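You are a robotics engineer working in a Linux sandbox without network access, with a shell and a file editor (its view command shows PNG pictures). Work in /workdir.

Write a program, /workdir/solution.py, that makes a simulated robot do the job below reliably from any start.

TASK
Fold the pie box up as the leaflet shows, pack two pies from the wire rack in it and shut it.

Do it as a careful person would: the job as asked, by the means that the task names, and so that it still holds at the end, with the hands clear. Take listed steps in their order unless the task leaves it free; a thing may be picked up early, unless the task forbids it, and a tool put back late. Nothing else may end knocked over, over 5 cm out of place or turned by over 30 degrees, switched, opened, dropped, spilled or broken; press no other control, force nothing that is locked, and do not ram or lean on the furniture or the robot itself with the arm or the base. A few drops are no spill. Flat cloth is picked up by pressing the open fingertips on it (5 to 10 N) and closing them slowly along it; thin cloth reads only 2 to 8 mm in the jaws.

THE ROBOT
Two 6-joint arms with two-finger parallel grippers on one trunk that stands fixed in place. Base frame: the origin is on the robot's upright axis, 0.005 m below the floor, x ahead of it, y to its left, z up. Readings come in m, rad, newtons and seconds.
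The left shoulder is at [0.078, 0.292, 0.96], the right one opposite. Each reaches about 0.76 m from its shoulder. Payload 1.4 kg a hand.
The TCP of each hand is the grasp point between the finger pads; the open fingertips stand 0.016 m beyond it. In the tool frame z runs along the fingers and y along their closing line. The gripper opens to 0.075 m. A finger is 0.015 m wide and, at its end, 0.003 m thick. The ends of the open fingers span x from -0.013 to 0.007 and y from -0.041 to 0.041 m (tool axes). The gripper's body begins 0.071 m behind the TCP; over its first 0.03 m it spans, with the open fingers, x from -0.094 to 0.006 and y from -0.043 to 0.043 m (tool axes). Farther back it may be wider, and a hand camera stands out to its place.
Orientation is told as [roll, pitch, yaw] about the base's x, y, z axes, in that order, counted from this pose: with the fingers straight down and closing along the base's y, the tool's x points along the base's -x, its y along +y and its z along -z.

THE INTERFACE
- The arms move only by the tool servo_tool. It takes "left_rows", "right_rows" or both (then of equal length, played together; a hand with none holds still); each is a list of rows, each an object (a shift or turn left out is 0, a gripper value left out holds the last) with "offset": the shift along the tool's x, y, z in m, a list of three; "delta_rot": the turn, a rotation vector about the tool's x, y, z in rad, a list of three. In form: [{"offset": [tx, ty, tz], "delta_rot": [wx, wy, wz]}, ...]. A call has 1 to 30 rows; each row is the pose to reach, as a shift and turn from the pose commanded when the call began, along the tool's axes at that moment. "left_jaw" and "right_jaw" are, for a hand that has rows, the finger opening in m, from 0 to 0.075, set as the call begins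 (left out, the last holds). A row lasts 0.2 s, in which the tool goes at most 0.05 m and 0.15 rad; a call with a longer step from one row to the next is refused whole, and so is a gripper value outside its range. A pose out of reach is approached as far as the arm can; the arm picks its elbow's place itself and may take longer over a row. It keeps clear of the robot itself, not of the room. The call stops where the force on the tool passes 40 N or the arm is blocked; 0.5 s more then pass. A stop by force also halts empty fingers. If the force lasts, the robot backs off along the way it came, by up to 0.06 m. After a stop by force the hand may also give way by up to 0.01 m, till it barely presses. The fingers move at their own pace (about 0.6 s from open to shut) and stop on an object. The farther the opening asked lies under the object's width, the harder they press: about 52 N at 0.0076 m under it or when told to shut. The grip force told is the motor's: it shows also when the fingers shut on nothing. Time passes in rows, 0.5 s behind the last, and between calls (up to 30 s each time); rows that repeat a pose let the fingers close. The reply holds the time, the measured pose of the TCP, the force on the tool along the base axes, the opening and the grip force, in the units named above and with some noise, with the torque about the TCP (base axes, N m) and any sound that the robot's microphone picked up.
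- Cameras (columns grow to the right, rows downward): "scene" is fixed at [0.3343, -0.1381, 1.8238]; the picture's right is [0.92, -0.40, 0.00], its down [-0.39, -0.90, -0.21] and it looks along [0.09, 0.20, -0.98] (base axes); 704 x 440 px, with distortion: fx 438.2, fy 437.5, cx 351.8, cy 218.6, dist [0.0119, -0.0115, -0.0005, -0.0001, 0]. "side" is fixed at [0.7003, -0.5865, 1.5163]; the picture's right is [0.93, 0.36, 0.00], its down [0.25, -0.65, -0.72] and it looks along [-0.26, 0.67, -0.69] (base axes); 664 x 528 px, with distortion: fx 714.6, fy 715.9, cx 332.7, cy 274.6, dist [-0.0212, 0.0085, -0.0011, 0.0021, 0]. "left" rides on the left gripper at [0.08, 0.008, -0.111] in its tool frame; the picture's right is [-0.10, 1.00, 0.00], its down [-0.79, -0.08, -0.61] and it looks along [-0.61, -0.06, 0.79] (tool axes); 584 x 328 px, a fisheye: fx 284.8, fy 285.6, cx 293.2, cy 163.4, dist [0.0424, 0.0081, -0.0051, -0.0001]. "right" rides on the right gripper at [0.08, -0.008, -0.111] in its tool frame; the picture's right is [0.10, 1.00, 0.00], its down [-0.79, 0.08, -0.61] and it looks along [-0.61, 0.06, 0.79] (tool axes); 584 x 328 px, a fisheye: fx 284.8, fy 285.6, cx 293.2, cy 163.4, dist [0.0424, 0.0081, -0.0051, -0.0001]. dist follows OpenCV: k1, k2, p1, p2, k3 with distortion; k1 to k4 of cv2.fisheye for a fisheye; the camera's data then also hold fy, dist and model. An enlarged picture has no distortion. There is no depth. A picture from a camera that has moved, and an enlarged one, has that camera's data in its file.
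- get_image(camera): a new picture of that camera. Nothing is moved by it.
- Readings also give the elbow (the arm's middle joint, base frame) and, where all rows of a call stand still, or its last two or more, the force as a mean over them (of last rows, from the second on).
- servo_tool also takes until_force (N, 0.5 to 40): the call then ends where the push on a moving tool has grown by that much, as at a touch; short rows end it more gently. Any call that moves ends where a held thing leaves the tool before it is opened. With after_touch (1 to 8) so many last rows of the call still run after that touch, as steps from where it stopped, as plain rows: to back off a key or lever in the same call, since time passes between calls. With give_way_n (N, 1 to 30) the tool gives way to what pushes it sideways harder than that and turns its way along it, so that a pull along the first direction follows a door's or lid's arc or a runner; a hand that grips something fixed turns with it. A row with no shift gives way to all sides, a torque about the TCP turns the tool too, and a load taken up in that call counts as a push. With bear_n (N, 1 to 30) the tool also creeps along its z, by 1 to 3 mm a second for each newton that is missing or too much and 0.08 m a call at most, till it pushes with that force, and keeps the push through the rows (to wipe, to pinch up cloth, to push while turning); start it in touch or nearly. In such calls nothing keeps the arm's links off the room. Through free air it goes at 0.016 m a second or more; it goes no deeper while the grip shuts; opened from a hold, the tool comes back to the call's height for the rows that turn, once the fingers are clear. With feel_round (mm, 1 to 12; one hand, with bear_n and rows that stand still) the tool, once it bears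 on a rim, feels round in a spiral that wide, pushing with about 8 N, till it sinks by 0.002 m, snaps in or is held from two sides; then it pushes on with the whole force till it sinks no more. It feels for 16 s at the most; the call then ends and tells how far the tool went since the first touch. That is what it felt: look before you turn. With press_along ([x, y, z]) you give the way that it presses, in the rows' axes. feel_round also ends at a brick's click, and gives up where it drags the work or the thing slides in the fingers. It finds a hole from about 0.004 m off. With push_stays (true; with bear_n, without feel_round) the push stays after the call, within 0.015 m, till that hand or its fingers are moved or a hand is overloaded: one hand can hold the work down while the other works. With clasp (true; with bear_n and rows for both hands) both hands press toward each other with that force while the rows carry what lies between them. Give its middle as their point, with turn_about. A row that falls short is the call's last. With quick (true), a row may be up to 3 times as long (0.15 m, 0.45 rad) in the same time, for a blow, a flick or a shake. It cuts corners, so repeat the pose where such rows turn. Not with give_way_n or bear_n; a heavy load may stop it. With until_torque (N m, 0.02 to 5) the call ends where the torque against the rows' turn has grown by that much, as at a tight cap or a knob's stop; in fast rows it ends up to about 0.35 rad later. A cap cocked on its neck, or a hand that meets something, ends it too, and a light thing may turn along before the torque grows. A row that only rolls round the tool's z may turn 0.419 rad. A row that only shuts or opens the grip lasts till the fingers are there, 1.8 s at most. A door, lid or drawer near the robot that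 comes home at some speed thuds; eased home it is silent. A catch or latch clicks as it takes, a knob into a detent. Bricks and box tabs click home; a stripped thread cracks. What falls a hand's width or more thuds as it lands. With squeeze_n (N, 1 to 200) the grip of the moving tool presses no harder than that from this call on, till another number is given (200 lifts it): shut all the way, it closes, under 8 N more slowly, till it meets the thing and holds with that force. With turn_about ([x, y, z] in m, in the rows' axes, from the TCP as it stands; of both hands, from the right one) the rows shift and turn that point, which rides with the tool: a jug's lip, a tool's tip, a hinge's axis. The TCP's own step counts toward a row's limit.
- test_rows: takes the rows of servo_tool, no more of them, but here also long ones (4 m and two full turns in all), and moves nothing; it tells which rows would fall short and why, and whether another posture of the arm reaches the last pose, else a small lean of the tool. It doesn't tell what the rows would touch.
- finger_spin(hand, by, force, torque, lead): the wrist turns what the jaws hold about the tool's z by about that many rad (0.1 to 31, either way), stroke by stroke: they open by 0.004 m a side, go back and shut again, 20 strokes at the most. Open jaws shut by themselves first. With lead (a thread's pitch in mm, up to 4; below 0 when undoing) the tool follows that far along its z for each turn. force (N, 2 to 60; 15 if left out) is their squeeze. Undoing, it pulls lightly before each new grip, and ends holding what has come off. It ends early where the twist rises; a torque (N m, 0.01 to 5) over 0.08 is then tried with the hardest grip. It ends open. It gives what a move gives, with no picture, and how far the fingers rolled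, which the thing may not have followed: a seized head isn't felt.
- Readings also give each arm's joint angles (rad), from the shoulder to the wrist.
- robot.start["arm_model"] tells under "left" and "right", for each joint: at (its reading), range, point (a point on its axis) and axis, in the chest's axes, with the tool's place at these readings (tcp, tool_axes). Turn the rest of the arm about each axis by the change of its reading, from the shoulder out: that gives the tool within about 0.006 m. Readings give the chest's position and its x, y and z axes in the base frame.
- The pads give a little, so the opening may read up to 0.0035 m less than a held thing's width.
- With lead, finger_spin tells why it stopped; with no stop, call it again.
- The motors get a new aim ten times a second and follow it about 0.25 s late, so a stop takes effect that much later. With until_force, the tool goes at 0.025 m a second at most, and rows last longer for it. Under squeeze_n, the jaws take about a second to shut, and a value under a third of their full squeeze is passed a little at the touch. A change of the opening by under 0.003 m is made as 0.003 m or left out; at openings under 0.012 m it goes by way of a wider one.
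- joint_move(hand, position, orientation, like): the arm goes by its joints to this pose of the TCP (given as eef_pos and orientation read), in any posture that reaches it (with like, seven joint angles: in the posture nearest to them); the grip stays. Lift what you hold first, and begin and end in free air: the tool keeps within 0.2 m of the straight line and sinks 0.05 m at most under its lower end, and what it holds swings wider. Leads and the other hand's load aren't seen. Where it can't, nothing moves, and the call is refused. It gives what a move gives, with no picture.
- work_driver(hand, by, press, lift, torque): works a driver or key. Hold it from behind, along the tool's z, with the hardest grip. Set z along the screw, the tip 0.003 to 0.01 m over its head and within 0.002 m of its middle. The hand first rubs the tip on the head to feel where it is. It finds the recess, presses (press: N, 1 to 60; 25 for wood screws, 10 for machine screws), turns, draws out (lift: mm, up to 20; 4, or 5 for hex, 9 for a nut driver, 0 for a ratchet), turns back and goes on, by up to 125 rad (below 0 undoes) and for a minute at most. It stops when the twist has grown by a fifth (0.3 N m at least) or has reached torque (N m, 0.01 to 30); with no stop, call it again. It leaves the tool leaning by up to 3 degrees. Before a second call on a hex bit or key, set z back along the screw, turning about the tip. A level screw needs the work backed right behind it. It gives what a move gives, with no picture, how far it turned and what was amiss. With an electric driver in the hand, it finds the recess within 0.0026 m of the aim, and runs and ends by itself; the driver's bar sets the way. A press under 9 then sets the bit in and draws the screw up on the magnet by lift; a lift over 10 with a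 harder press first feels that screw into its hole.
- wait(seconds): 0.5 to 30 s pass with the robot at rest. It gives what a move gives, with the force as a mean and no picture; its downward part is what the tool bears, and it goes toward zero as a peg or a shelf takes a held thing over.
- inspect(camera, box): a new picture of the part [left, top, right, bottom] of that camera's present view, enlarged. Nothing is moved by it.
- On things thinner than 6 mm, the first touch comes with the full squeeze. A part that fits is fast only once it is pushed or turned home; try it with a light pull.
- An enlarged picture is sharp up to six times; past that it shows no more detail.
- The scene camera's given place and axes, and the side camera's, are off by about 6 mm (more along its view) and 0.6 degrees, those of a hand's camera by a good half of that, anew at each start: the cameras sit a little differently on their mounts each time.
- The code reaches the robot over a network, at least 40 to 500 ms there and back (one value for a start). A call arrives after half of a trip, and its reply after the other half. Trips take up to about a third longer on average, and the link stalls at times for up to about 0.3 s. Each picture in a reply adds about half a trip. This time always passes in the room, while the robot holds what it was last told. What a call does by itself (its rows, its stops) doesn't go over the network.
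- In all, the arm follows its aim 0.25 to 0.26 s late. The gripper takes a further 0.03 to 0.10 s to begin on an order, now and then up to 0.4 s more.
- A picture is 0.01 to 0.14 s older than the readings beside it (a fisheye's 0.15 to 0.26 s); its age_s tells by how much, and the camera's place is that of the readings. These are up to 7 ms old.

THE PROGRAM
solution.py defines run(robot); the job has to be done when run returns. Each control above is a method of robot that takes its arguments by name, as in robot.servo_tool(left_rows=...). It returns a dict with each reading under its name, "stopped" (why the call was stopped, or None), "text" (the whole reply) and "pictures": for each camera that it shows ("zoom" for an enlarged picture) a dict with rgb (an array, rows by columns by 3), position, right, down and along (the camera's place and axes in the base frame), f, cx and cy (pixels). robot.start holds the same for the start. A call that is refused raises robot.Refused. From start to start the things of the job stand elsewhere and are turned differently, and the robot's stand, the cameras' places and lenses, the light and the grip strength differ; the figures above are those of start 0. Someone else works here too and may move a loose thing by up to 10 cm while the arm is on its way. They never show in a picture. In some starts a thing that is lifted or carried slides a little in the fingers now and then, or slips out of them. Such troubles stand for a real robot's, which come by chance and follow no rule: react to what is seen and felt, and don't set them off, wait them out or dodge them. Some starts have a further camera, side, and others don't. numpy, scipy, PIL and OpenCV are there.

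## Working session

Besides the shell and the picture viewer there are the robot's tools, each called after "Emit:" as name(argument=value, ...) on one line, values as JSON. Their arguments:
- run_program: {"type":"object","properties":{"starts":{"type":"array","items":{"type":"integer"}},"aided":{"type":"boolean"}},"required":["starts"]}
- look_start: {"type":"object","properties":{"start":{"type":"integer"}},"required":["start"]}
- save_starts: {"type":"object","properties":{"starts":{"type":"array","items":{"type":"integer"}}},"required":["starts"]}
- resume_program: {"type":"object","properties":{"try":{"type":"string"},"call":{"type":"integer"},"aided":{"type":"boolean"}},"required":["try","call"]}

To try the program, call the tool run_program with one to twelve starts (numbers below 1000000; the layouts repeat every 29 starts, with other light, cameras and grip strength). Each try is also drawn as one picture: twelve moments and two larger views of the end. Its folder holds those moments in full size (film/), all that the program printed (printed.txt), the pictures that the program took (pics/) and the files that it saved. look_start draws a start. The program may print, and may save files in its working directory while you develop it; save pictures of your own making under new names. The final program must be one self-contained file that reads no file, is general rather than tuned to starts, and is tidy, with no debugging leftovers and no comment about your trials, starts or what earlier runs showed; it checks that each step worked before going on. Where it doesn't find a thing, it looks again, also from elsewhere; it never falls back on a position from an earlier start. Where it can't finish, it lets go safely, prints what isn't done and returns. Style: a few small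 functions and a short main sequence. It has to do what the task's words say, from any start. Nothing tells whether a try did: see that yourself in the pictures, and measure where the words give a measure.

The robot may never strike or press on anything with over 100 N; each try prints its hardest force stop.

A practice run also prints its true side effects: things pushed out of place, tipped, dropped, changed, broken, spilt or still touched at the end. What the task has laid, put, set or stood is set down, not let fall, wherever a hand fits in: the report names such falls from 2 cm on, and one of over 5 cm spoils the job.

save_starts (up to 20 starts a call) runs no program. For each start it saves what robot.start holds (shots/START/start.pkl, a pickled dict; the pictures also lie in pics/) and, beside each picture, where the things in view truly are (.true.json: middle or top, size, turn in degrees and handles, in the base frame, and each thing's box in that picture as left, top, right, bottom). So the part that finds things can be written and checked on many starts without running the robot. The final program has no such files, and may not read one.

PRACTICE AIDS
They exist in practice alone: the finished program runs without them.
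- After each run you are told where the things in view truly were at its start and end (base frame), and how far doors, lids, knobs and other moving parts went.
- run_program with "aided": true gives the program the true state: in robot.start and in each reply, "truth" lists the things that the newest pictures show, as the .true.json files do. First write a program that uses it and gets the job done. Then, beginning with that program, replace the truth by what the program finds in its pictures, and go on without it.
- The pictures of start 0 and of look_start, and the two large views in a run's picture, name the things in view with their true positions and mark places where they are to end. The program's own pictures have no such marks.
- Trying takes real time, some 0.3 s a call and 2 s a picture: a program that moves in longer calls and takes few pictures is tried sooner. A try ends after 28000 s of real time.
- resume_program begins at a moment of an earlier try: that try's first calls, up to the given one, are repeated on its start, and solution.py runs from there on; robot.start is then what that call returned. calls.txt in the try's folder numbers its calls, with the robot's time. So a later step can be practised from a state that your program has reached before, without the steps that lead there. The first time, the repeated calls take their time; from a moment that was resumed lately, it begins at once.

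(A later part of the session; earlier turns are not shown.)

```bash
cd /workdir && cat s/g_fold.py
```

```text
# ---------------------------------------------------------------- folding

FLIPS = (1, -1)


def other(hand):
    return HANDS[hand == "left"]


def upright(pitch, *rest):
    return (pitch / 60) ** 2


def unsupported(rig, spot):
    """The cost of pressing on card at a spot: past the table's edge, that would tip the box off."""
    return TOO_TIGHT * np.exp((12 - place(inv(rig.brink), spot)[0]) / 8)


def holding_plans(rig, hand, xs):
    """Shut fingers that hold the blank down at a spot."""
    def aims(x, y, spin, roll, pitch):
        spot = place(rig.box.frame, [x, y, 0])
        aim = fingers(pose(rz(heading(spot - rig.arms[hand].foot) + 90 + spin), spot), (0, 0, 0), roll, 0, pitch, 1, -1)
        return [aim, raised(aim, 50)]
    return rig.plans(hand, aims, xs, (-35, 0, 35), (-90, -45, 0, 45, 90), (-35, -18, 0, 18, 35), (0, 15, 30), down=20,
                     dislike=lambda x, y, spin, roll, pitch: (y / 150) ** 2 + (roll ** 2 + pitch ** 2) / 8000
                     + unsupported(rig, place(rig.box.frame, [x, y, 0])))


def steadying_plans(rig, hand):
    """Shut fingers that lie on the front wall's top with their slanted edge, leaning away from the lid."""
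    def aims(y, spin, lean):
        point = np.array([-14.0, 0, 3.5])
        aim = Aim(rig.box.frame @ pose(rz(spin) @ DOWN @ ry(lean), [65, y, 53]) @ pose(at=-point), point, 0)
        return [aim, raised(aim, 40)]
    return rig.plans(hand, aims, (0, -25, 25), (0, -20, 20, -40, 40), (55, 48), touching=FRONT + EARS, down=20,
                     dislike=lambda y, spin, lean: (y / 80) ** 2 + (spin / 80) ** 2)


def either(rig, aims_of, *choices, **options):
    return sorted((plan for hand in HANDS for plan in rig.plans(hand, aims_of, *choices, **options)), key=lambda plan: plan.cost)


def hold_down(rig, plan, start, along=0, down=20):
    """One hand holds the box down while the other gets ready."""
    come_to_box(rig, **{other(plan.hand): start, plan.hand: raised(plan.aims[0], 12)})
    rig.press(plan.hand, plan.aims[0], (along, 0, -down))


def ease_off(rig, plan):
    rig.move(plan.hand, plan.aims[0], plan.aims[0], raised(plan.aims[0], 15))


def lift_edge(rig, hand, aim, roll, *_):
    """One fingertip holds the flat card down; the other is squeezed against the edge and lifts it as the hand rolls."""
    rig.press(hand, aim(0, 0, -2.6, 72), (0, 0, -20), beside=aim(-2, 10, -2.6, 75))
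    rig.grip(hand, 0, squeeze=8)
    rig.move(hand, *[aim(1 + 8 * part, 0, roll * part, 70.5 - 8 * part) for part in np.linspace(0, 1, 9)],
             push=(0, 0, -20), jaw=0, squeeze=16)
    rep("lifted", hand)
    rig.move(hand, *[aim(9, 3, roll - 2, rig.arms[hand].jaw)] * 2)
    rig.move(hand, aim(3, 10, roll - 7, 66), aim(0, 12, 0, 72), jaw=75)


def bend_edge(rig, hand, aim, roll, edge, length):
    """Span the panel from its crease to its edge and roll the hand."""
    rig.press(hand, aim(0, 0, -2.6, edge + 12), (0, 0, -11), beside=aim(-3, 10, -2.6, edge + 18))
    rig.move(hand, aim(3, 0, roll, rig.grip(hand, 0, squeeze=13)), push=(0, 0, -8), swing=0.08)
    rig.wait(2)
    rep("bent", hand)
    width = rig.arms[hand].jaw
    eased = max(0.62 * roll - 11 - 0.38 * np.degrees(np.arccos(min(width / length, 1))), 0)
    rig.move(hand, aim(3, 1, eased, width))
    rig.move(hand, *[aim(width / 3 - 20, 8, eased, 60 + width / 4)] * 2, aim(width / 2 - 25, 12, 0, 75), jaw=75)


def overbend(rig, hand, aim, roll, *_):
    """One fingertip holds the card down inside while the other closes and pushes the panel far over."""
    rig.press(hand, aim(-2, 0, -2.6, 72), (0, 0, -16), beside=aim(0, 10, -2.6, 75))
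    for width, inward in zip((64, 58, 52, 46, 40, 35, 30, 26), (0, 0, 0, 0, 0, 3, 6, 8)):
        rig.move(hand, aim(-inward, 0, roll, width), push=(0, 0, -22 - inward / 4), jaw=width, swing=0.07)
        rep("over", hand)
    rig.wait(6)
    rep("bent", hand)
    for width in (32, 40, 50, 62, 75):
        rig.move(hand, aim(0, 0, roll, width), push=(0, 0, -14), jaw=width)
    rig.move(hand, aim(4, 10, 0, 75))


def crease(rig, name):
    """Bend a panel of the lying blank a stage farther toward upright, with one hand."""
    hinge, length, angle = rig.box.hinge(name), rig.box.length(name), rig.box.angles[name]
    edge = length * cos(angle) + CARD * sin(angle)
    if angle < 7:
        stroke, foot, widths, rolls, after = lift_edge, edge - 71.3, (75, 60), [22.5], 10
    elif angle < 60:
        stroke, foot, widths, rolls, after = bend_edge, -5, (edge + 18, edge / 3), [48, 38, 28], min(angle + 24, 68)
    else:
        stroke, foot, widths, rolls, after = overbend, max(-length - 10, edge - 69), (75, 8), [33], 87

    def aim(x, z, roll, width, *way):
        return fingers(hinge, (foot + x, 0, z), roll, width, *way or plan.way[1:], -1)

    def aims(roll, *way):
        return [aim(0, z, -3, widths[0], *way) for z in (15, 0)] + [aim(0, 0, roll, width, *way) for width in widths]

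    def dislike(roll, pitch, flip):
        return (rolls[0] - roll) / 12 + abs(pitch / 12) ** 3 + unsupported(rig, place(hinge, [foot, 0, 0]))
    cost, plan = best([either(rig, aims, rolls, (0, -10, 10, 20, -20), FLIPS, touching=(name,), down=22, dislike=dislike)])
    yield cost
    come_to_box(rig, **{plan.hand: plan.aims[0]})
    stroke(rig, plan.hand, aim, plan.way[0], edge, length)
    rig.box = rig.box.folded({name: after})


def sprung(angle):
    """The angle that a crease keeps after it was held at this one."""
    return 0.63 * (angle - 14)


def pinch(box, name, grip, askew=0, width=3):
    """Jaws on the two faces of a panel.

    A grip tells how far from the crease and along it the fingers end, from which side they come, and which way round.
    """
    angle, (radius, along, side, flip) = box.angles[name], grip
    return fingers(box.hinge(name), (radius * cos(angle), along, radius * sin(angle)), angle + askew - 90, width, side * flip, flip)


def drag(rig, frame, goal, spots, widths=(0,), touching=()):
    """Bear on a lying thing among these spots of it, well clear of the pies, and slide it over the table.

    It swings the less, the wider the fingertips stand and the better they go ahead of its middle.
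    Fingers that lean by more than 45 degrees no longer touch with their pads.
    """
    way, steps = unit((goal - frame)[:3, 3]), through([frame, goal], 50, 0.2) @ inv(frame)
    things, spins = rig.obstacles(["rack"]), range(-90, 91, 15)
    holds = [*product(widths, spins, [0], (0, 15, 30)), *product([0], spins, (-43, -39, -32, -18, 18, 32, 39, 43), (0, 20))]

    def start(hand, spot, hold):
        spot, (width, spin, roll, pitch) = place(frame, spot), hold
        facing = pose(rz(heading(spot - rig.arms[hand].foot) + 90 + spin), spot)
        return fingers(facing, (0, 0, 0), roll, 0, pitch, 1, 1)._replace(width=width)

    def aims(*grip):
        aim = start(*grip)
        return [aim._replace(tool=tool) for tool in steps @ aim.tool]

    def dislike(hand, spot, hold):
        aim, reach = start(hand, spot, hold), frame[:3, :3] @ spot
        tips = place(inv(frame) @ aim.tool, aim.point + grid([0], [-aim.width / 2, aim.width / 2], [0]))
        beyond = np.max(np.abs(tips) - np.abs(spots).max(0))
        lever = abs(np.cross(reach, way)[2]) + max(-reach @ way, 0) / 4
        gap = clearance(place(aim.tool, opened(TIP_BALLS, aim.width)), TIP_BALLS[:, 3], things)
        return (TOO_TIGHT * (beyond > 3) + np.exp((7 - gap) / 2) + np.log1p((lever / (10 + aim.width)) ** 2)
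                + 1 + aim.tool[2, 2] + np.exp((0.75 + aim.tool[2, 2]) * 25) - aim.width / 200)
    free = spots[clearance(place(frame, spots)[:, None], 0, things) > 6]
    _, plan = best(*([rig.plans(hand, aims, [hand], free, holds, touching=touching, down=12, dislike=dislike)] for hand in HANDS))
    hand, (first, *later, last), push = plan.hand, plan.aims, (4.5 * way - [0, 0, 10]) @ rig.box.frame[:3, :3]
    come_to_box(rig, **{hand: raised(first, 25)})
    rig.press(hand, first, (0, 0, -10))
    rig.move(hand, first, first, push=push)
    rig.move(hand, *later, last, last, push=push, step=8)
    rep("dragged", hand, snap=True)
    rig.move(hand, last, last, last)
    rig.move(hand, raised(last, 25))


def standing_sides(box):
    return [name for name in SIDES if box.angles[name] > 55]


def lead_box(rig, boxes, sides):
    """Take the box by one of these sides and lead it through these states.

    That sets the side upright: a little inward while the front wall has to pass it, then a little outward for the wings.
    """
    def aims(name, *grip):
        angle = 86 if rig.loose == LID else min(rig.box.angles[name] + 15, 92)
        steps = [pinch(box.folded({name: angle}), name, (20, *grip)) for box in boxes]
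        return [drawn_back(steps[0], 50)._replace(width=34), *steps, drawn_back(steps[-1], 50)]
    cost, plan = best([either(rig, aims, sides, (0, -20, 20), (0, 15, -15, 30, -30, 40, -40), FLIPS,
                              touching=SIDES, boxes=boxes[:1] + boxes + boxes[-1:])])
    yield cost
    back, *steps, away = plan.aims
    come_to_box(rig, **{plan.hand: back})
    rig.move(plan.hand, steps[0])
    rig.take(plan.hand)
    rig.move(plan.hand, *[raised(aim, 2) for aim in steps], steps[-1], step=10, swing=0.05)
    rep("led", plan.hand)
    rig.box = boxes[-1]
    rig.grip(plan.hand, 25)
    rig.move(plan.hand, away)


def square_side(rig, name):
    return lead_box(rig, [rig.box], [name])


def shift_box(rig, frame):
    return lead_box(rig, [Box(one, rig.box.angles) for one in through([rig.box.frame, frame], 40, 0.2)], standing_sides(rig.box))


def tip_box(rig, name, end):
    """Tip the box over a wall's crease and back, so that the table folds that wall. The lying card needs room to slide."""
    hinge, angles = rig.box.hinge(name), np.linspace(0, end, round(end / 14))
    boxes = [Box(hinge @ pose(ry(angle)) @ inv(hinge) @ rig.box.frame, {**rig.box.angles, name: max(angle, sprung(end) - 5)})
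             for angle in [*angles, end, end, *angles[::-1]]]
    for cost in lead_box(rig, boxes, SIDES):
        yield cost + np.exp(4 - clearance(rig.box.edges()[:, 0], 0, rig.obstacles()) / 6)


def turn_panel(rig, name, ends, grips, touching=(), others={}):
    """Take a panel by its faces and turn it about its crease while the other hand holds the box down.

    Jaws that start askew turn the panel as they shut, which spares the wrist some of the turn; so do other creases that open.
    """
    box, start = rig.box, rig.box.angles[name]
    spots = [-30, 0, 30] + [-200, -150, -95] * int(box.angles["back wall"] < 6) + [95, 152] * int(box.angles["front wall"] < 6)

    def states(first, last, count):
        return [box.folded({name: angle}).folded(others, part) for angle, part in np.linspace(first, last, count)]

    def aims(end, grip, askew, count=5):
        ready = pinch(box, name, grip, askew, 34 + 0.8 * askew)
        return [drawn_back(ready, 45), ready] + [pinch(state, name, grip) for state in states((start + askew, 0), (end, 1), count)]

    def dislike(end, grip, askew):
        return ends.index(end) * 0.7 + grips.index(grip) / len(grips) / 3 + askew / 100
    askews, boxes = np.unique(np.clip([0, 25, 45], 0, max(105 - start, 0))), [box, box, *states((start, 0), (start, 1), 5)]
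    works = [rig.plans(hand, aims, ends, grips, askews, touching=(name, *touching), boxes=others and boxes, dislike=dislike)
             for hand in HANDS]
    cost, work, hold = best(*((work, steadying_plans(rig, other(hand)) if rig.packed else holding_plans(rig, other(hand), spots))
                              for hand, work in zip(HANDS, works) if work))
    yield cost
    (end, grip, askew), (back, ready, taken, *turned) = work.way, aims(*work.way, 10)
    hold_down(rig, hold, back, down=16)
    rig.move(work.hand, ready)
    rep("ready", work.hand, snap=True)
    rig.move(work.hand, taken, step=8, jaw=20 + askew / 4)
    rig.take(work.hand)
    rig.move(work.hand, *turned, swing=0.13)
    rig.wait(14 if name in WINGS else 3)      # the longer a crease is held, the less it springs back
    rep("turned", work.hand, snap=True)
    rig.box = box.folded({name: sprung(end)}).folded(others, 0.5)
    eased = [pinch(state, name, grip) for state in states((end, 1), (max(sprung(end), start + askew), 0.5), 9)]
    rig.move(work.hand, *eased, swing=0.14)
    rig.grip(work.hand, 18)
    rig.move(work.hand, drawn_back(eased[-1], 45))
    ease_off(rig, hold)


def fold_in(rig, name):
    """Fold an ear or a wing so far over that it stays square; where the wrist can't turn that far, part of the way.

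    Fingers whose wide side faces the crease have to lean away from it, and on a wing they would meet the flap.
    """
    up = int(np.sign(rig.box.hinge(name)[2, 1]))
    radius, along, last, touching = (46, 3, 160, ()) if name in EARS else (34, 8, 156, LID[1:3])
    sides = [(side, up) for side in (90, 80, 100, 75, 70, 110, 60)] + [(side, -up) for side in (75, 65, 85, 55) if name in EARS]
    return turn_panel(rig, name, [last] + [end for end in (135, 105) if sprung(end) > rig.box.angles[name] + 15],
                      [(radius, along * up, side * up, flip) for side, flip in sides], touching)


def fold_flap(rig):
    """The flap is left springy, so that it clamps the shut lid. A lid that has been down before is drawn back for it."""
    opened = {name: most for name, most in (("back wall", 40), ("lid", 10)) if rig.box.angles[name] > most}
    return turn_panel(rig, "flap", [104], list(product([20], [0], (0, 20, -20, 40, -40, 60, -60), FLIPS)), others=opened)


# The upper fingertip (x, z), the hand's roll and its opening, from the front wall's crease.
ROLL_UP = [(120, 22, -35, 0), (90, 22, -40, 0), (76, 52, -45, 15), (57, 73, -45, 30), (34, 86, -45, 44), (12, 90, -45, 44),
           (-3, 90, -43, 44), (-13, 83, -41, 44), (-17, 72, -39, 44), (-18, 62, -37, 44), (-18, 55, -36, 48),
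           (-19, 50, -35, 48), (-20, 49, -35, 48), (-26, 53, -33, 54), (-33, 54, -30, 60), (-39, 52, -25, 66)]
ROLL_IN = [(-41, 46, -19, 66), (-41, 40, -13, 66), (-39, 33, -7, 66), (-36, 27, -3, 62), (-33, 21, 0, 57), (-29, 16, 0, 51),
           (-26, 14, 0, 45)]
ROLL_BACK = [(5, 84, -50, 75), (-20, 88, -50, 75), (-36, 91, -45, 75), (-46, 84, -40, 66), (-44, 68, -28, 55), (-42, 54, -16, 48),
             (-40, 43, -6, 44), (-36, 33, 0, 40), (-31, 26, 0, 35)]


def close_wall(rig, hand, aim, width):
    """Hard pinches walk the inner wall's tabs over the base to the slots."""
    for _ in range(10):
        rig.move(hand, aim, jaw=width)
        rig.move(hand, *[aim] * 6, jaw=0)
        rep("pinch", hand)
        if rig.arms[hand].jaw < 12:
            return
    raise Trouble("the front wall does not close")


def clinch(rig, hand, aim):
    """Close the double wall, then stroke it down in a light pinch until its tabs click."""
    for width, squeeze, down in ((28, 10, 19), (16, 7, 19), (16, 12, 24), (20, 10, 22)):
        close_wall(rig, hand, aim, width)
        rig.grip(hand, 0, squeeze)
        rig.move(hand, *[aim] * 12, push=(0, 0, -down))
        rep("stroked", hand)
        rig.move(hand, *[aim] * 3)
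        if rig.clicks > 1:
            break
    rig.grip(hand, 75)


def roll_front(rig):
    """A finger rolls the front wall up and the inner wall over the ears; if these have sprung open again, both fingers do."""
    def aims(path, *way):
        return [fingers(rig.box.hinge("front wall"), (x, 0, z), roll, width, *way, -1) for x, z, roll, width in path]
    works = rig.plans("right", lambda *way: aims((ROLL_UP + ROLL_IN)[1::3], *way), (-10, 0, 10, 20, 30), FLIPS,
                      touching=FRONT + EARS[:2], dislike=upright)
    cost, work, hold = best([works, works and holding_plans(rig, "left", (-45, -32, -20))])
    yield cost
    curled = rig.box.angles["wall top"] + rig.box.angles["inner wall"] > 60
    steps = aims(ROLL_BACK if curled else ROLL_UP, *work.way)
    hold_down(rig, hold, drawn_back(steps[0], 25), down=19)
    rig.box = rig.box.folded(dict(zip(FRONT, (50, 50, 30))))
    rig.force(10, right=steps)
    rig.force(18, right=aims(ROLL_IN[5 * curled:], *work.way))
    clinch(rig, "right", *aims([(-8, 16, 0, 10)], *work.way))
    rig.box = rig.box.folded(dict(zip(FRONT, (90, 80, 100))))
    ease_off(rig, hold)


def press_tabs(rig):
    """Close the double wall if its tabs have not clicked yet, then press on its top over each of them."""
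    def aims(spin, lean, flip):
        wall = rig.box.hinge("front wall") @ pose(at=[-3.2, 0, 0])
        return [fingers(wall, (0, 0, 16), 0, 70, lean, flip)] + [
            fingers(wall @ pose(rz(spin), [0, y, 52]), (0, 0, 0), 0, 0, 0, flip) for y in (-40, 40)]
    cost, plan = best([either(rig, aims, (90, -90, 50, -50), (0, -15, 15), FLIPS, touching=FRONT + EARS, down=22,
                              dislike=lambda spin, lean, flip: upright(lean) - abs(spin) / 90 + 1)])
    yield cost
    low, *tops = plan.aims
    if rig.clicks < 2:
        come_to_box(rig, **{plan.hand: low})
        clinch(rig, plan.hand, low)
    come_to_box(rig, **{plan.hand: raised(tops[0], 15)})
    for aim in tops:
        rig.press(plan.hand, aim, (0, 0, -12))
        rig.move(plan.hand, aim, aim, push=(0, 0, -22))
        rep("tab", plan.hand)
        rig.move(plan.hand, aim, aim, raised(aim, 15))
    if rig.clicks > 1:
        rig.box = rig.seen = rig.box.folded(dict.fromkeys(FRONT + SIDES + EARS[:2], 90))
        rig.loose = LID


def behind(box, wall, name, radius, gap=CARD + 1):
    """A spot on the outer face of a panel, so far from its crease, as seen from the crease of a wall."""
    return place(inv(box.hinge(wall)) @ box.hinge(name) @ pose(ry(-box.angles[name])), [radius, 0, -gap])


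def lid_pushers(box, *way):
    """One finger lifts the lid's end and bends the lid over; the other comes to lie behind the back wall."""
    hinge, sag, aims = box.hinge("back wall"), box.angles["lid"], []
    swing = list(zip(np.linspace(box.angles["back wall"] - 6, 91, 7), [sag] * 7, np.multiply([115, 115, 107, 92, 74, 62, 62], sag < 25)))
    swing += [(91, sag, radius) for radius in (20, 40) if sag >= 25] + [(91, lid, 62) for lid in np.arange(56, min(sag + 6, 55), -8)[::-1]]
    for wall, lid, radius in swing:
        bent = box.folded({"back wall": wall, "lid": lid})
        upper = behind(bent, "back wall", "lid", radius)
        span = (behind(bent, "back wall", "back wall", 38, 0) - upper)[::2]
        aims.append(fingers(hinge, upper, max(heading(span), -25 - 0.55 * wall, -62), min(norm(span), np.clip(2 * wall - 90, 0, 74)), *way, -1))
    overhang = place(inv(hinge), box.edges()[:, 0])[:, 0].max() - place(inv(hinge) @ aims[0].tool, aims[0].point)[0]
    return [aims[0]._replace(tool=pose(at=hinge[:3, 0] * (overhang + 22)) @ aims[0].tool), *aims, drawn_back(aims[-1], 20)]


def flap_tuckers(box, *way):
    """One finger bends the flap in behind the front wall and rolls up out of the gap; the other takes the lid down."""
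    def spot(name, radius, lid, flap=90):
        return behind(box.folded({"back wall": 90, "lid": lid, "flap": flap}), "front wall", name, radius)
    hinge = box.hinge("front wall")
    bent = (64, 118, 30, -26)       # the angles of lid and flap, the finger's distance from the flap's crease, the hand's roll
    tuck = [*np.linspace((52, box.angles["flap"], 35, -30), bent, 8), *np.linspace(bent, (81, 110, 13, -13), 8)]
    return ([fingers(hinge, spot("flap", radius, lid, flap), roll, 40, *way, 1) for lid, flap, radius, roll in tuck]
            + [fingers(hinge, spot("lid", 88, lid), roll, 40, *way, -1) for lid, roll in ((81, -5), (81, 2), (85, 2), (90, 2), (95, 2))])


def shut_lid(rig):
    """The left hand brings the lid over while the right holds the box, then backs it while the right tucks it in."""
    box = rig.box
    cost, left, right = best([
        rig.plans("left", lambda *way: lid_pushers(box, *way), range(-45, 46, 15), FLIPS, touching=LID + EARS, dislike=upright),
        rig.plans("right", lambda *way: flap_tuckers(box, *way), range(-30, 31, 15), FLIPS, touching=FRONT + EARS + LID,
                  down=8, dislike=upright)])
    more, _, hold = best([[left], steadying_plans(rig, "right")])
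    yield max(cost, more)
    (below, *steps, away), tucks = left.aims, right.aims
    hold_down(rig, hold, below, along=-5, down=18)
    rig.box = rig.seen = box.folded({"back wall": sprung(91), "lid": sprung(80)})
    if rig.force(17, left=steps) > 11:
        raise Trouble("the wings do not go in")
    ease_off(rig, hold)
    rig.move("right", drawn_back(raised(hold.aims[0], 15), 70))
    rep("released %s" % (right.way,), "left", snap=True)
    rig.box = box.folded({"back wall": 90, "lid": 50})
    rig.travel({"right": rig.arms["right"].solve(drawn_back(tucks[0], 25).tool)}, right=tucks[0].width)
    rig.lid_home = rig.force(8, left=steps[-1:] * len(tucks), right=tucks) < 12
    rig.wait(15)
    rep("pressed", "right", snap=True)
    rig.box = box.folded({"back wall": 89, "lid": 89, "flap": 62})
    rig.move("right", tucks[-1], raised(tucks[-1], 30), step=5)
    rig.move("left", away, step=5)
    rep("up", "left", snap=True)
```

```bash
cd /workdir && cat s/e_rig.py s/h_pies.py
```

```text
# ---------------------------------------------------------------- moving

Aim = namedtuple("Aim", "tool point width")     # pose of a hand, its point that touches, its opening
Plan = namedtuple("Plan", "cost hand way aims centres radii")
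TIP = 14.5
TOO_TIGHT = 12      # cost of a plan in which an arm would brush against something
TRUNK = solid(pose(), [(-100, -420, 0), (175, 420, 915)])
COLUMN = solid(pose(), [(-100, -90, 0), (90, 90, 915)])
BEAM = grid([-30, 45, 120], range(-390, 400, 60), [825, 880])       # middles of balls that fill the top of the trunk
TABLE_HEIGHT = 735      # of a common table: the search for the blank begins there


def fingers(frame, at, roll, width, pitch, flip, tip=0):
    """A hand that points down a frame's z and closes along its x, then rolls about y and leans toward its camera.

    The finger on the low side of x (tip -1), that on the high side (1) or their middle (0) ends at the given point.
    """
    point = np.array([np.clip(pitch, -5.5, 6.5) * abs(tip), tip * flip * width / 2, TIP])
    return Aim(frame @ pose(ry(-roll) @ rz(-90 * flip) @ DOWN @ ry(-pitch), at) @ pose(at=-point), point, width)


def raised(aim, height):
    return aim._replace(tool=pose(at=[0, 0, height]) @ aim.tool)


def drawn_back(aim, way):
    return aim._replace(tool=aim.tool @ pose(at=[0, 0, -way]))


class Rig:
    """The robot with its two arms, and what it knows of the table."""

    def __init__(self, robot):
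        self.robot = robot
        self.arms = {hand: Arm(hand, robot.start) for hand in HANDS}
        self.mounts = {name: pose() for name in robot.start["pictures"] if name not in HANDS}      # errors of the fixed cameras
        self.box = Box(pose(at=[0, 0, TABLE_HEIGHT]))
        self.seen = self.box        # as last seen; self.box is as expected now
        self.brink = self.leaflet = self.rack = pose(at=[2000, 0, 0])     # out of the way until they are found
        self.rack_home = None       # where the rack stood, once it has been pulled
        self.pies, self.packed = [], []     # the loose ones, and those in the box in its own frame
        self.loose = tuple(PANELS)[1:]      # the panels that the tabs don't hold yet
        self.clicks = 0
        self.lid_home = False       # whether a finger has felt the lid go all the way down
        self.way_back = None        # while a pie is carried: the hand, and the aims that would set it down again
        self.adrift = False
        self.read(robot.start)

    def read(self, reply):
        self.reply = reply
        self.clicks += reply["text"].count("click")
        for hand, arm in self.arms.items():
            joints = np.array(reply[hand + "_joint angles"])[JOINTS]
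            arm.slack = np.clip(arm.slack + (joints - arm.joints) / 0.004, -1, 1)
            arm.joints, arm.jaw = joints, reply[hand + "_grip_width"] * 1000
        note(self, reply)
        return reply

    def view(self, camera, around=None):
        """A new picture; a fixed camera's can be enlarged round some points."""
        balls = [arm.balls(arm.joints, arm.jaw, hand=np.r_[TIP_BALLS, HAND_BALLS]) for arm in self.arms.values()]
        balls.append((BEAM, [70] * len(BEAM)))
        if around is None or camera in HANDS:
            picture = self.robot.get_image(camera=camera)["pictures"][camera]
        else:
            whole = self.robot.start["pictures"][camera]
            spots = pixels(whole, place(inv(self.mounts[camera] @ camera_pose(whole)), around))
            size = np.array(whole["rgb"].shape[1::-1])
            corner = np.clip(spots.min(0), 0, size - 40)
            part = np.r_[corner, np.clip(spots.max(0), corner + 40, size)].astype(int).tolist()
            picture = self.robot.inspect(camera=camera, box=part)["pictures"]["zoom"]
        arm = self.arms.get(camera)
        where = arm.camera(arm.joints, arm.slack, arm.error) if arm else self.mounts[camera] @ camera_pose(picture)
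        return View(picture, where, *map(np.concatenate, zip(*balls)))

    def obstacles(self, but=()):
        things = {"leaflet": solid(self.leaflet @ pose(ry(15)), [(0, -215, 0), (200, 215, 300)]),
                  "rack": solid(self.rack, [(-96, -62, -20), (96, 62, 3)])}
        things.update((index, solid(pie, [(-24, -47, -7), (24, 47, 19)])) for index, pie in enumerate(self.pies))
        return [block for name, block in things.items() if name not in but]

    def send(self, orders, options):
        """One call to the robot, with joint angles for both arms in each row."""
        for (hand, arm), part in zip(self.arms.items(), orders.swapaxes(0, 1)):
            if hand + "_rows" in options or (part != arm.order).any():
                options[hand + "_rows"] = [
                    {"offset": (step[:3, 3] / 1000).tolist(), "delta_rot": rotvec(step[:3, :3]).tolist()}
                    for step in inv(arm.chain(arm.order)[0]) @ arm.chain(part)[0]]
                arm.order = part[-1]
        return self.read(self.robot.servo_tool(**options))

    def play(self, tracks, loads={}, **options):
        """Run joint tracks together, in at least a row for each entry, while the loads change evenly."""
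        count = max(map(len, tracks.values()))
        for count in range(count, 400):
            leads = {hand: self.arms[hand].orders(track, loads.get(hand, 0), count) for hand, track in tracks.items()}
            if all(self.arms[hand].fits_rows(leads[hand]) for hand in tracks):
                break
        for hand, track in tracks.items():
            self.arms[hand].goal, self.arms[hand].load, options[hand + "_rows"] = track[-1], loads.get(hand, np.zeros(6)), []
        orders = np.stack([leads.get(hand, [arm.order] * count) for hand, arm in self.arms.items()], 1)
        while len(orders):
            reply = self.send(orders[:30], options)
            if not reply["stopped"] and "out of reach" not in reply["text"]:
                orders = orders[30:]
                continue
            for arm in self.arms.values():
                arm.order, self.adrift = arm.joints, True
            slip = re.search(r"row (\d+).*left the tool", reply["stopped"] or "")
            if not slip or self.way_back:
                for arm in self.arms.values():
                    arm.goal, arm.load = arm.joints, np.zeros(6)
                raise Trouble(reply["stopped"] or "a move fell short")
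            orders = orders[int(slip[1]) - 1:]       # card has only sprung off a finger: go on from there
            orders = np.concatenate([np.linspace([arm.joints for arm in self.arms.values()], orders[0], 6)[1:-1], orders])

    def track(self, hand, aims, step, swing):
        arm = self.arms[hand]
        track = arm.solve(through([arm.true(arm.goal)] + [aim.tool for aim in aims], step, swing)[1:])
        if arm.leeway(track).min() < 0:
            raise Trouble("out of reach")
        return track

    def move(self, hand, *aims, push=(0, 0, 0), jaw=None, squeeze=200, step=20, swing=0.12):
        """Go straight through the aims, pushing at the last with a force given in the box's axes."""
        track = self.track(hand, aims, step, swing)
        load = self.arms[hand].strain(track[-1], self.box.frame[:3, :3] @ push, aims[-1].point)
        options = {} if jaw is None else {hand + "_jaw": min(jaw, 75) / 1000, "squeeze_n": squeeze}
        self.play({hand: track}, {hand: load}, **options)

    def force(self, most, **paths):
        """Go through aims against springy card: the motors are led by as much as the card bends the arms, up to a force."""
        for aims in zip(*paths.values()):
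            aims = {self.arms[hand]: aim for hand, aim in zip(paths, aims)}
            for _ in range(3):
                jaws = {arm.hand + "_jaw": aim.width / 1000 for arm, aim in aims.items() if abs(aim.width - arm.jaw) > 3}
                self.play({arm.hand: self.track(arm.hand, [aim], 8, 0.07) for arm, aim in aims.items()},
                          {arm.hand: arm.burden(aim.point, most) for arm, aim in aims.items()}, squeeze_n=200, **jaws)
                miss = max(norm((arm.now() - aim.tool)[:3, 3]) for arm, aim in aims.items())
                if miss < 7:
                    break
            rep("force", *paths, snap=True)
            if miss > 24:
                raise Trouble("the card did not give way as it should")
        return miss

    def grip(self, hand, jaw, squeeze=200):
        arm = self.arms[hand]
        self.play({hand: arm.goal[None]}, {hand: arm.load}, squeeze_n=squeeze, **{hand + "_jaw": jaw / 1000})
        return arm.jaw

    def take(self, hand):
        if not 1 < self.grip(hand, 0) < 8:
            raise Trouble("the jaws did not get hold of the card")

    def has_pie(self, hand):
        return 35 < self.arms[hand].jaw < 55 and "left the tool" not in self.reply["text"]

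    def wait(self, seconds):
        self.read(self.robot.wait(seconds=seconds))

    def press(self, hand, aim, push, beside=None):
        """Set the fingertip down gently, then bear on it."""
        self.move(hand, beside or raised(aim, 10))
        self.move(hand, aim, step=3, jaw=aim.width and aim.width + 3)
        self.move(hand, aim, aim, aim, push=push)

    def let_go(self):
        """After trouble: set a pie down, take the push off both hands and open them, wide if they span springy card."""
        with suppress(Trouble):
            if self.way_back and self.has_pie(self.way_back[0]):
                self.move(*self.way_back, step=6)
        self.way_back = None
        for hand, arm in self.arms.items():
            with suppress(Trouble):
                self.play({hand: np.array([arm.joints] * 6)}, squeeze_n=200, **{hand + "_jaw": 0.075 if arm.jaw > 6 else 0.02})

    def regain(self):
        """A stop leaves it unsure what the motors were last told; a move by the joints settles that."""
        for hand, arm in self.arms.items():
            tool = arm.chain(arm.order)[0]
            with suppress(self.robot.Refused):
                self.read(self.robot.joint_move(
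                    hand=hand, position=(tool[:3, 3] / 1000).tolist(), like=np.insert(arm.order, 2, 0).tolist(),
                    orientation=Rotation.from_matrix(tool[:3, :3] @ DOWN).as_euler("xyz").tolist()))
        self.adrift = False

    def aloft(self, hand, joints):
        """The way straight up until the hand is over everything; it leans where wrist or elbow are at their end."""
        arm = self.arms[hand]
        tool, (centres, radii) = arm.true(joints), arm.balls(joints, 75)
        top = max(self.box.frame[2, 3] + 50, *(box.corners(name)[:, 2].max() for box in (self.box, self.seen) for name in PANELS))
        rise = max(top + 55 - (centres[:, 2] - radii).min(), 1)
        tools = through([tool, pose(at=[0, 0, rise]) @ tool], 20, 1)
        for _ in range(5):
            track = arm.solve(tools)
            excess = np.maximum(track[:, 3:4] - max(joints[3], arm.limits[1, 3] - 0.08),
                                (min(joints[2], arm.crook + 0.45) - track[:, 2:3]) / 3).clip(0)
            tools[:, :3, :3] = turn(-0.7 * excess * arm.chain(track)[2][:, 3]) @ tools[:, :3, :3]
        return track[:max(1, np.argmin(np.r_[arm.leeway(track), 0] > 0.03))]

    def travel(self, goals, **jaws):
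        """Take the hands up, across and down to these joint angles."""
        def rise():
            self.play({hand: self.aloft(hand, self.arms[hand].goal) for hand in goals})
        if self.adrift:
            with suppress(Trouble):
                rise()
            self.regain()
        rise()
        ups, downs = {hand: self.arms[hand].goal for hand in goals}, {hand: self.aloft(hand, goals[hand])[::-1] for hand in goals}
        count = max(int(np.abs(ups[hand] - downs[hand][0]).sum() / 0.18) + 2 for hand in goals)
        self.play({hand: np.vstack([np.linspace(ups[hand], downs[hand][0], count), downs[hand]]) for hand in goals},
                  **{hand + "_jaw": jaw / 1000 for hand, jaw in jaws.items()}, **{"squeeze_n": 200} if jaws else {})

    def approach(self, **aims):
        """Bring the hands to these aims, and a hand without one out of the way."""
        self.travel({hand: arm.solve(aims[hand].tool) if hand in aims else arm.rest for hand, arm in self.arms.items()},
                    **{hand: aim.width for hand, aim in aims.items()})

    def plans(self, hand, aims_of, *choices, touching=(), boxes=(), down=0, dislike=lambda *way: 0):
        """The ways to do a move that the arm can reach, also while it is led to press down; the roomiest first."""
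        arm, ways = self.arms[hand], list(product(*choices))
        aims = [aims_of(*way) for way in ways]
        tools, points, widths = (np.array(part) for part in zip(*(zip(*each) for each in aims)))
        joints = arm.solve(tools)
        led = joints + arm.strain(joints, [0, 0, -down], points)
        (centres, radii), (ordered, _) = arm.balls(joints, widths), arm.balls(led, widths, truly=False)
        table = solid(self.box.frame, [(-2000, -2000, -500), (2000, 2000, 0)])
        card = [(np.array([inward for inward, _ in each]), each[0][1]) for each in zip(*(box.solids(touching) for box in boxes or [self.box]))]
        jumps = np.abs(np.diff(joints, axis=1, append=joints[:, -1:])).max(-1) > 2
        room = np.array([np.minimum(arm.leeway(joints) - jumps, arm.leeway(led) + 0.02) * 150 - 5,
                         np.minimum(clearance(centres, radii, [TRUNK]), clearance(ordered, radii, [TRUNK])),
                         clearance(centres, radii, card) * 2,
                         clearance(centres, radii, [table, *self.obstacles(touching)])]).min(-1)
        cost = np.exp(-room / 8).sum(0) + 2 * np.exp(-room[:2] / 3).sum(0) + [dislike(*way) for way in ways]
        return [Plan(cost[i], hand, ways[i], aims[i], (centres[i], ordered[i]), radii)
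                for i in np.argsort(cost) if room[:2, i].min() > -3 and cost[i] < TOO_TIGHT]


def best(*options):
    """The cheapest plan, or pair of plans that keep clear of each other; an option lists the plans for one hand or for both."""
    def crowding(one, other=None):
        if other is None:
            return 0
        gaps = np.minimum(*(cdist(a.reshape(-1, 3), b.reshape(-1, 3)) for a, b in zip(one.centres, other.centres)))
        gap = (gaps - np.resize(one.radii, len(gaps))[:, None] - np.resize(other.radii, gaps.shape[1])).min()
        return np.exp((12 - gap) / 8) + np.exp((20 - gap) / 25)
    least, chosen = TOO_TIGHT, None
    for first, *rest in options:
        for plans in product(first[:8], *rest):
            cost = sum(plan.cost for plan in plans)
            if cost < least and cost + crowding(*plans) < least:
                least, chosen = cost + crowding(*plans), plans
    if not chosen:
        raise Trouble("out of reach")
    rep("plan %.2f %s" % (least, [(p.hand[0], round(float(p.cost), 2), p.way) for p in chosen]), plain=True)
    return least, *chosen
# ---------------------------------------------------------------- packing

PITCHES = (0, 10, -10, 20, -20, 30, 40)


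def pie_grip(frame, width, pitch, flip):
    return drawn_back(fingers(frame, (0, 0, 8), 0, width, pitch, flip), -13.5)


def picking_cost(rig, pie):
    plans = either(rig, lambda *way: [pie_grip(pie, 75, *way), raised(pie_grip(pie, 75, *way), 60)], PITCHES, FLIPS,
                   touching=("rack", 0, 1), dislike=upright)
    return plans[0].cost if plans else np.inf


def slide_rack(rig, goal):
    drag(rig, rig.rack, goal, grid([-84, -44, 0, 44, 84], range(-50, 51, 25), [2.5]), (0, 72), ("rack",))
    rig.rack, rig.pies = goal, [goal @ inv(rig.rack) @ pie for pie in rig.pies]


def pull_rack(rig):
    """Draw the rack toward the arms until they reach its pies."""
    shifts = grid(range(-280, 1, 20), range(-160, 261, 20), [0])
    paths = pose(at=np.multiply.outer(np.linspace(0, 1, 6), shifts)) @ rig.rack
    outline = rim(oblong(*RACK), 15)[:, 0]
    gaps = room(rig, paths, outline, outline, rig.box.solids() + rig.obstacles(["rack", 0, 1]))
    shifts = shifts[gaps.min(0) >= min(gaps[0, 0], 20)]
    costs = [max(picking_cost(rig, pose(at=shift - 15 * unit(shift)) @ pie) for pie in rig.pies) + norm(shift) / 300 for shift in shifts]
    yield min(costs)
    if rig.rack_home is None:
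        rig.rack_home = rig.rack
    slide_rack(rig, pose(at=shifts[np.argmin(costs)]) @ rig.rack)


def rack_is_home(rig):
    home = rig.rack_home
    return home is None or norm((rig.rack - home)[:3, 3]) < 40 and abs(home[:, 0] @ rig.rack[:, 0]) > cos(22)


def return_rack(rig):
    """Slide the rack back, stopping a finger's width short: at home it may be out of reach or stand on a mat."""
    yield 0
    short = pose(at=20 * unit((rig.rack - rig.rack_home)[:3, 3]))
    slide_rack(rig, short @ rig.rack_home @ pose(rz(180 * (rig.rack_home[:, 0] @ rig.rack[:, 0] < 0))))


def pack_pie(rig):
    """Take the nearer loose pie and set it down along a free side of the box."""
    index = np.argmin([norm(pie[:2, 3]) for pie in rig.pies])
    pie, side = rig.pies[index], -np.sign(rig.packed[0][1, 3]) if rig.packed else 1

    def bed(spin):
        return rig.box.frame @ pose(rz(spin), [-5, 33 * side, 9.5])

    def aims(spin, *way):
        take, put = pie_grip(pie, 75, *way), pie_grip(bed(spin), 58, *way)
        over = [raised(aim, put.tool[2, 3] + 70 - aim.tool[2, 3]) for aim in (take, put)]
        return [drawn_back(take, 70), take, *(put._replace(tool=tool) for tool in between(over[0].tool, over[1].tool, 6)), put]
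    cost, plan = best([either(rig, aims, (90, -90), PITCHES, FLIPS, touching=("rack", index),
                              dislike=lambda spin, *way: upright(*way))])
    yield cost
    hand, (hover, _, *over, put) = plan.hand, plan.aims
    come_to_box(rig, **{hand: hover})
    found, seen = find_pie(rig.view(hand), patch(pie, 30) + [0, 0, 5])
    askew, across, along = (inv(pie) @ found)[[0, 0, 1], [1, 3, 3]]
    rep("hover %.2f %.2f %.0f %.0f" % (seen, askew, across, along), plain=True)
    if seen < 0.45 or abs(askew) > 0.25 or max(abs(across), abs(along)) > 24:
        raise Trouble("the pie has been moved")
    take = pie_grip(pie @ pose(at=[across, 0, 0]), 75, *plan.way[1:])
    rig.move(hand, drawn_back(take, 55), drawn_back(take, 10), step=10)
    rig.move(hand, take, step=3)
    rig.grip(hand, 0, squeeze=4)
    rig.wait(1.5)
    rep("pie %.1f" % rig.reply[hand + "_grasp_force"], hand, snap=True)
    rig.way_back = [hand, take]
    for aims, step in ((over[:1], 12), (over + over[-1:], 20), ([raised(put, 10)], 10), ([put], 3)):
        if not rig.has_pie(hand):
            raise Trouble("the pie is not in the jaws")
        rig.move(hand, *aims, step=step)
        rig.way_back[1:1] = aims[::-1]
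    rig.way_back = None
    rep("set", hand, snap=True)
    rig.grip(hand, 58)
    rig.move(hand, over[-1], step=10)
    rig.packed.append(inv(rig.box.frame) @ bed(plan.way[0]))
    del rig.pies[index]
```

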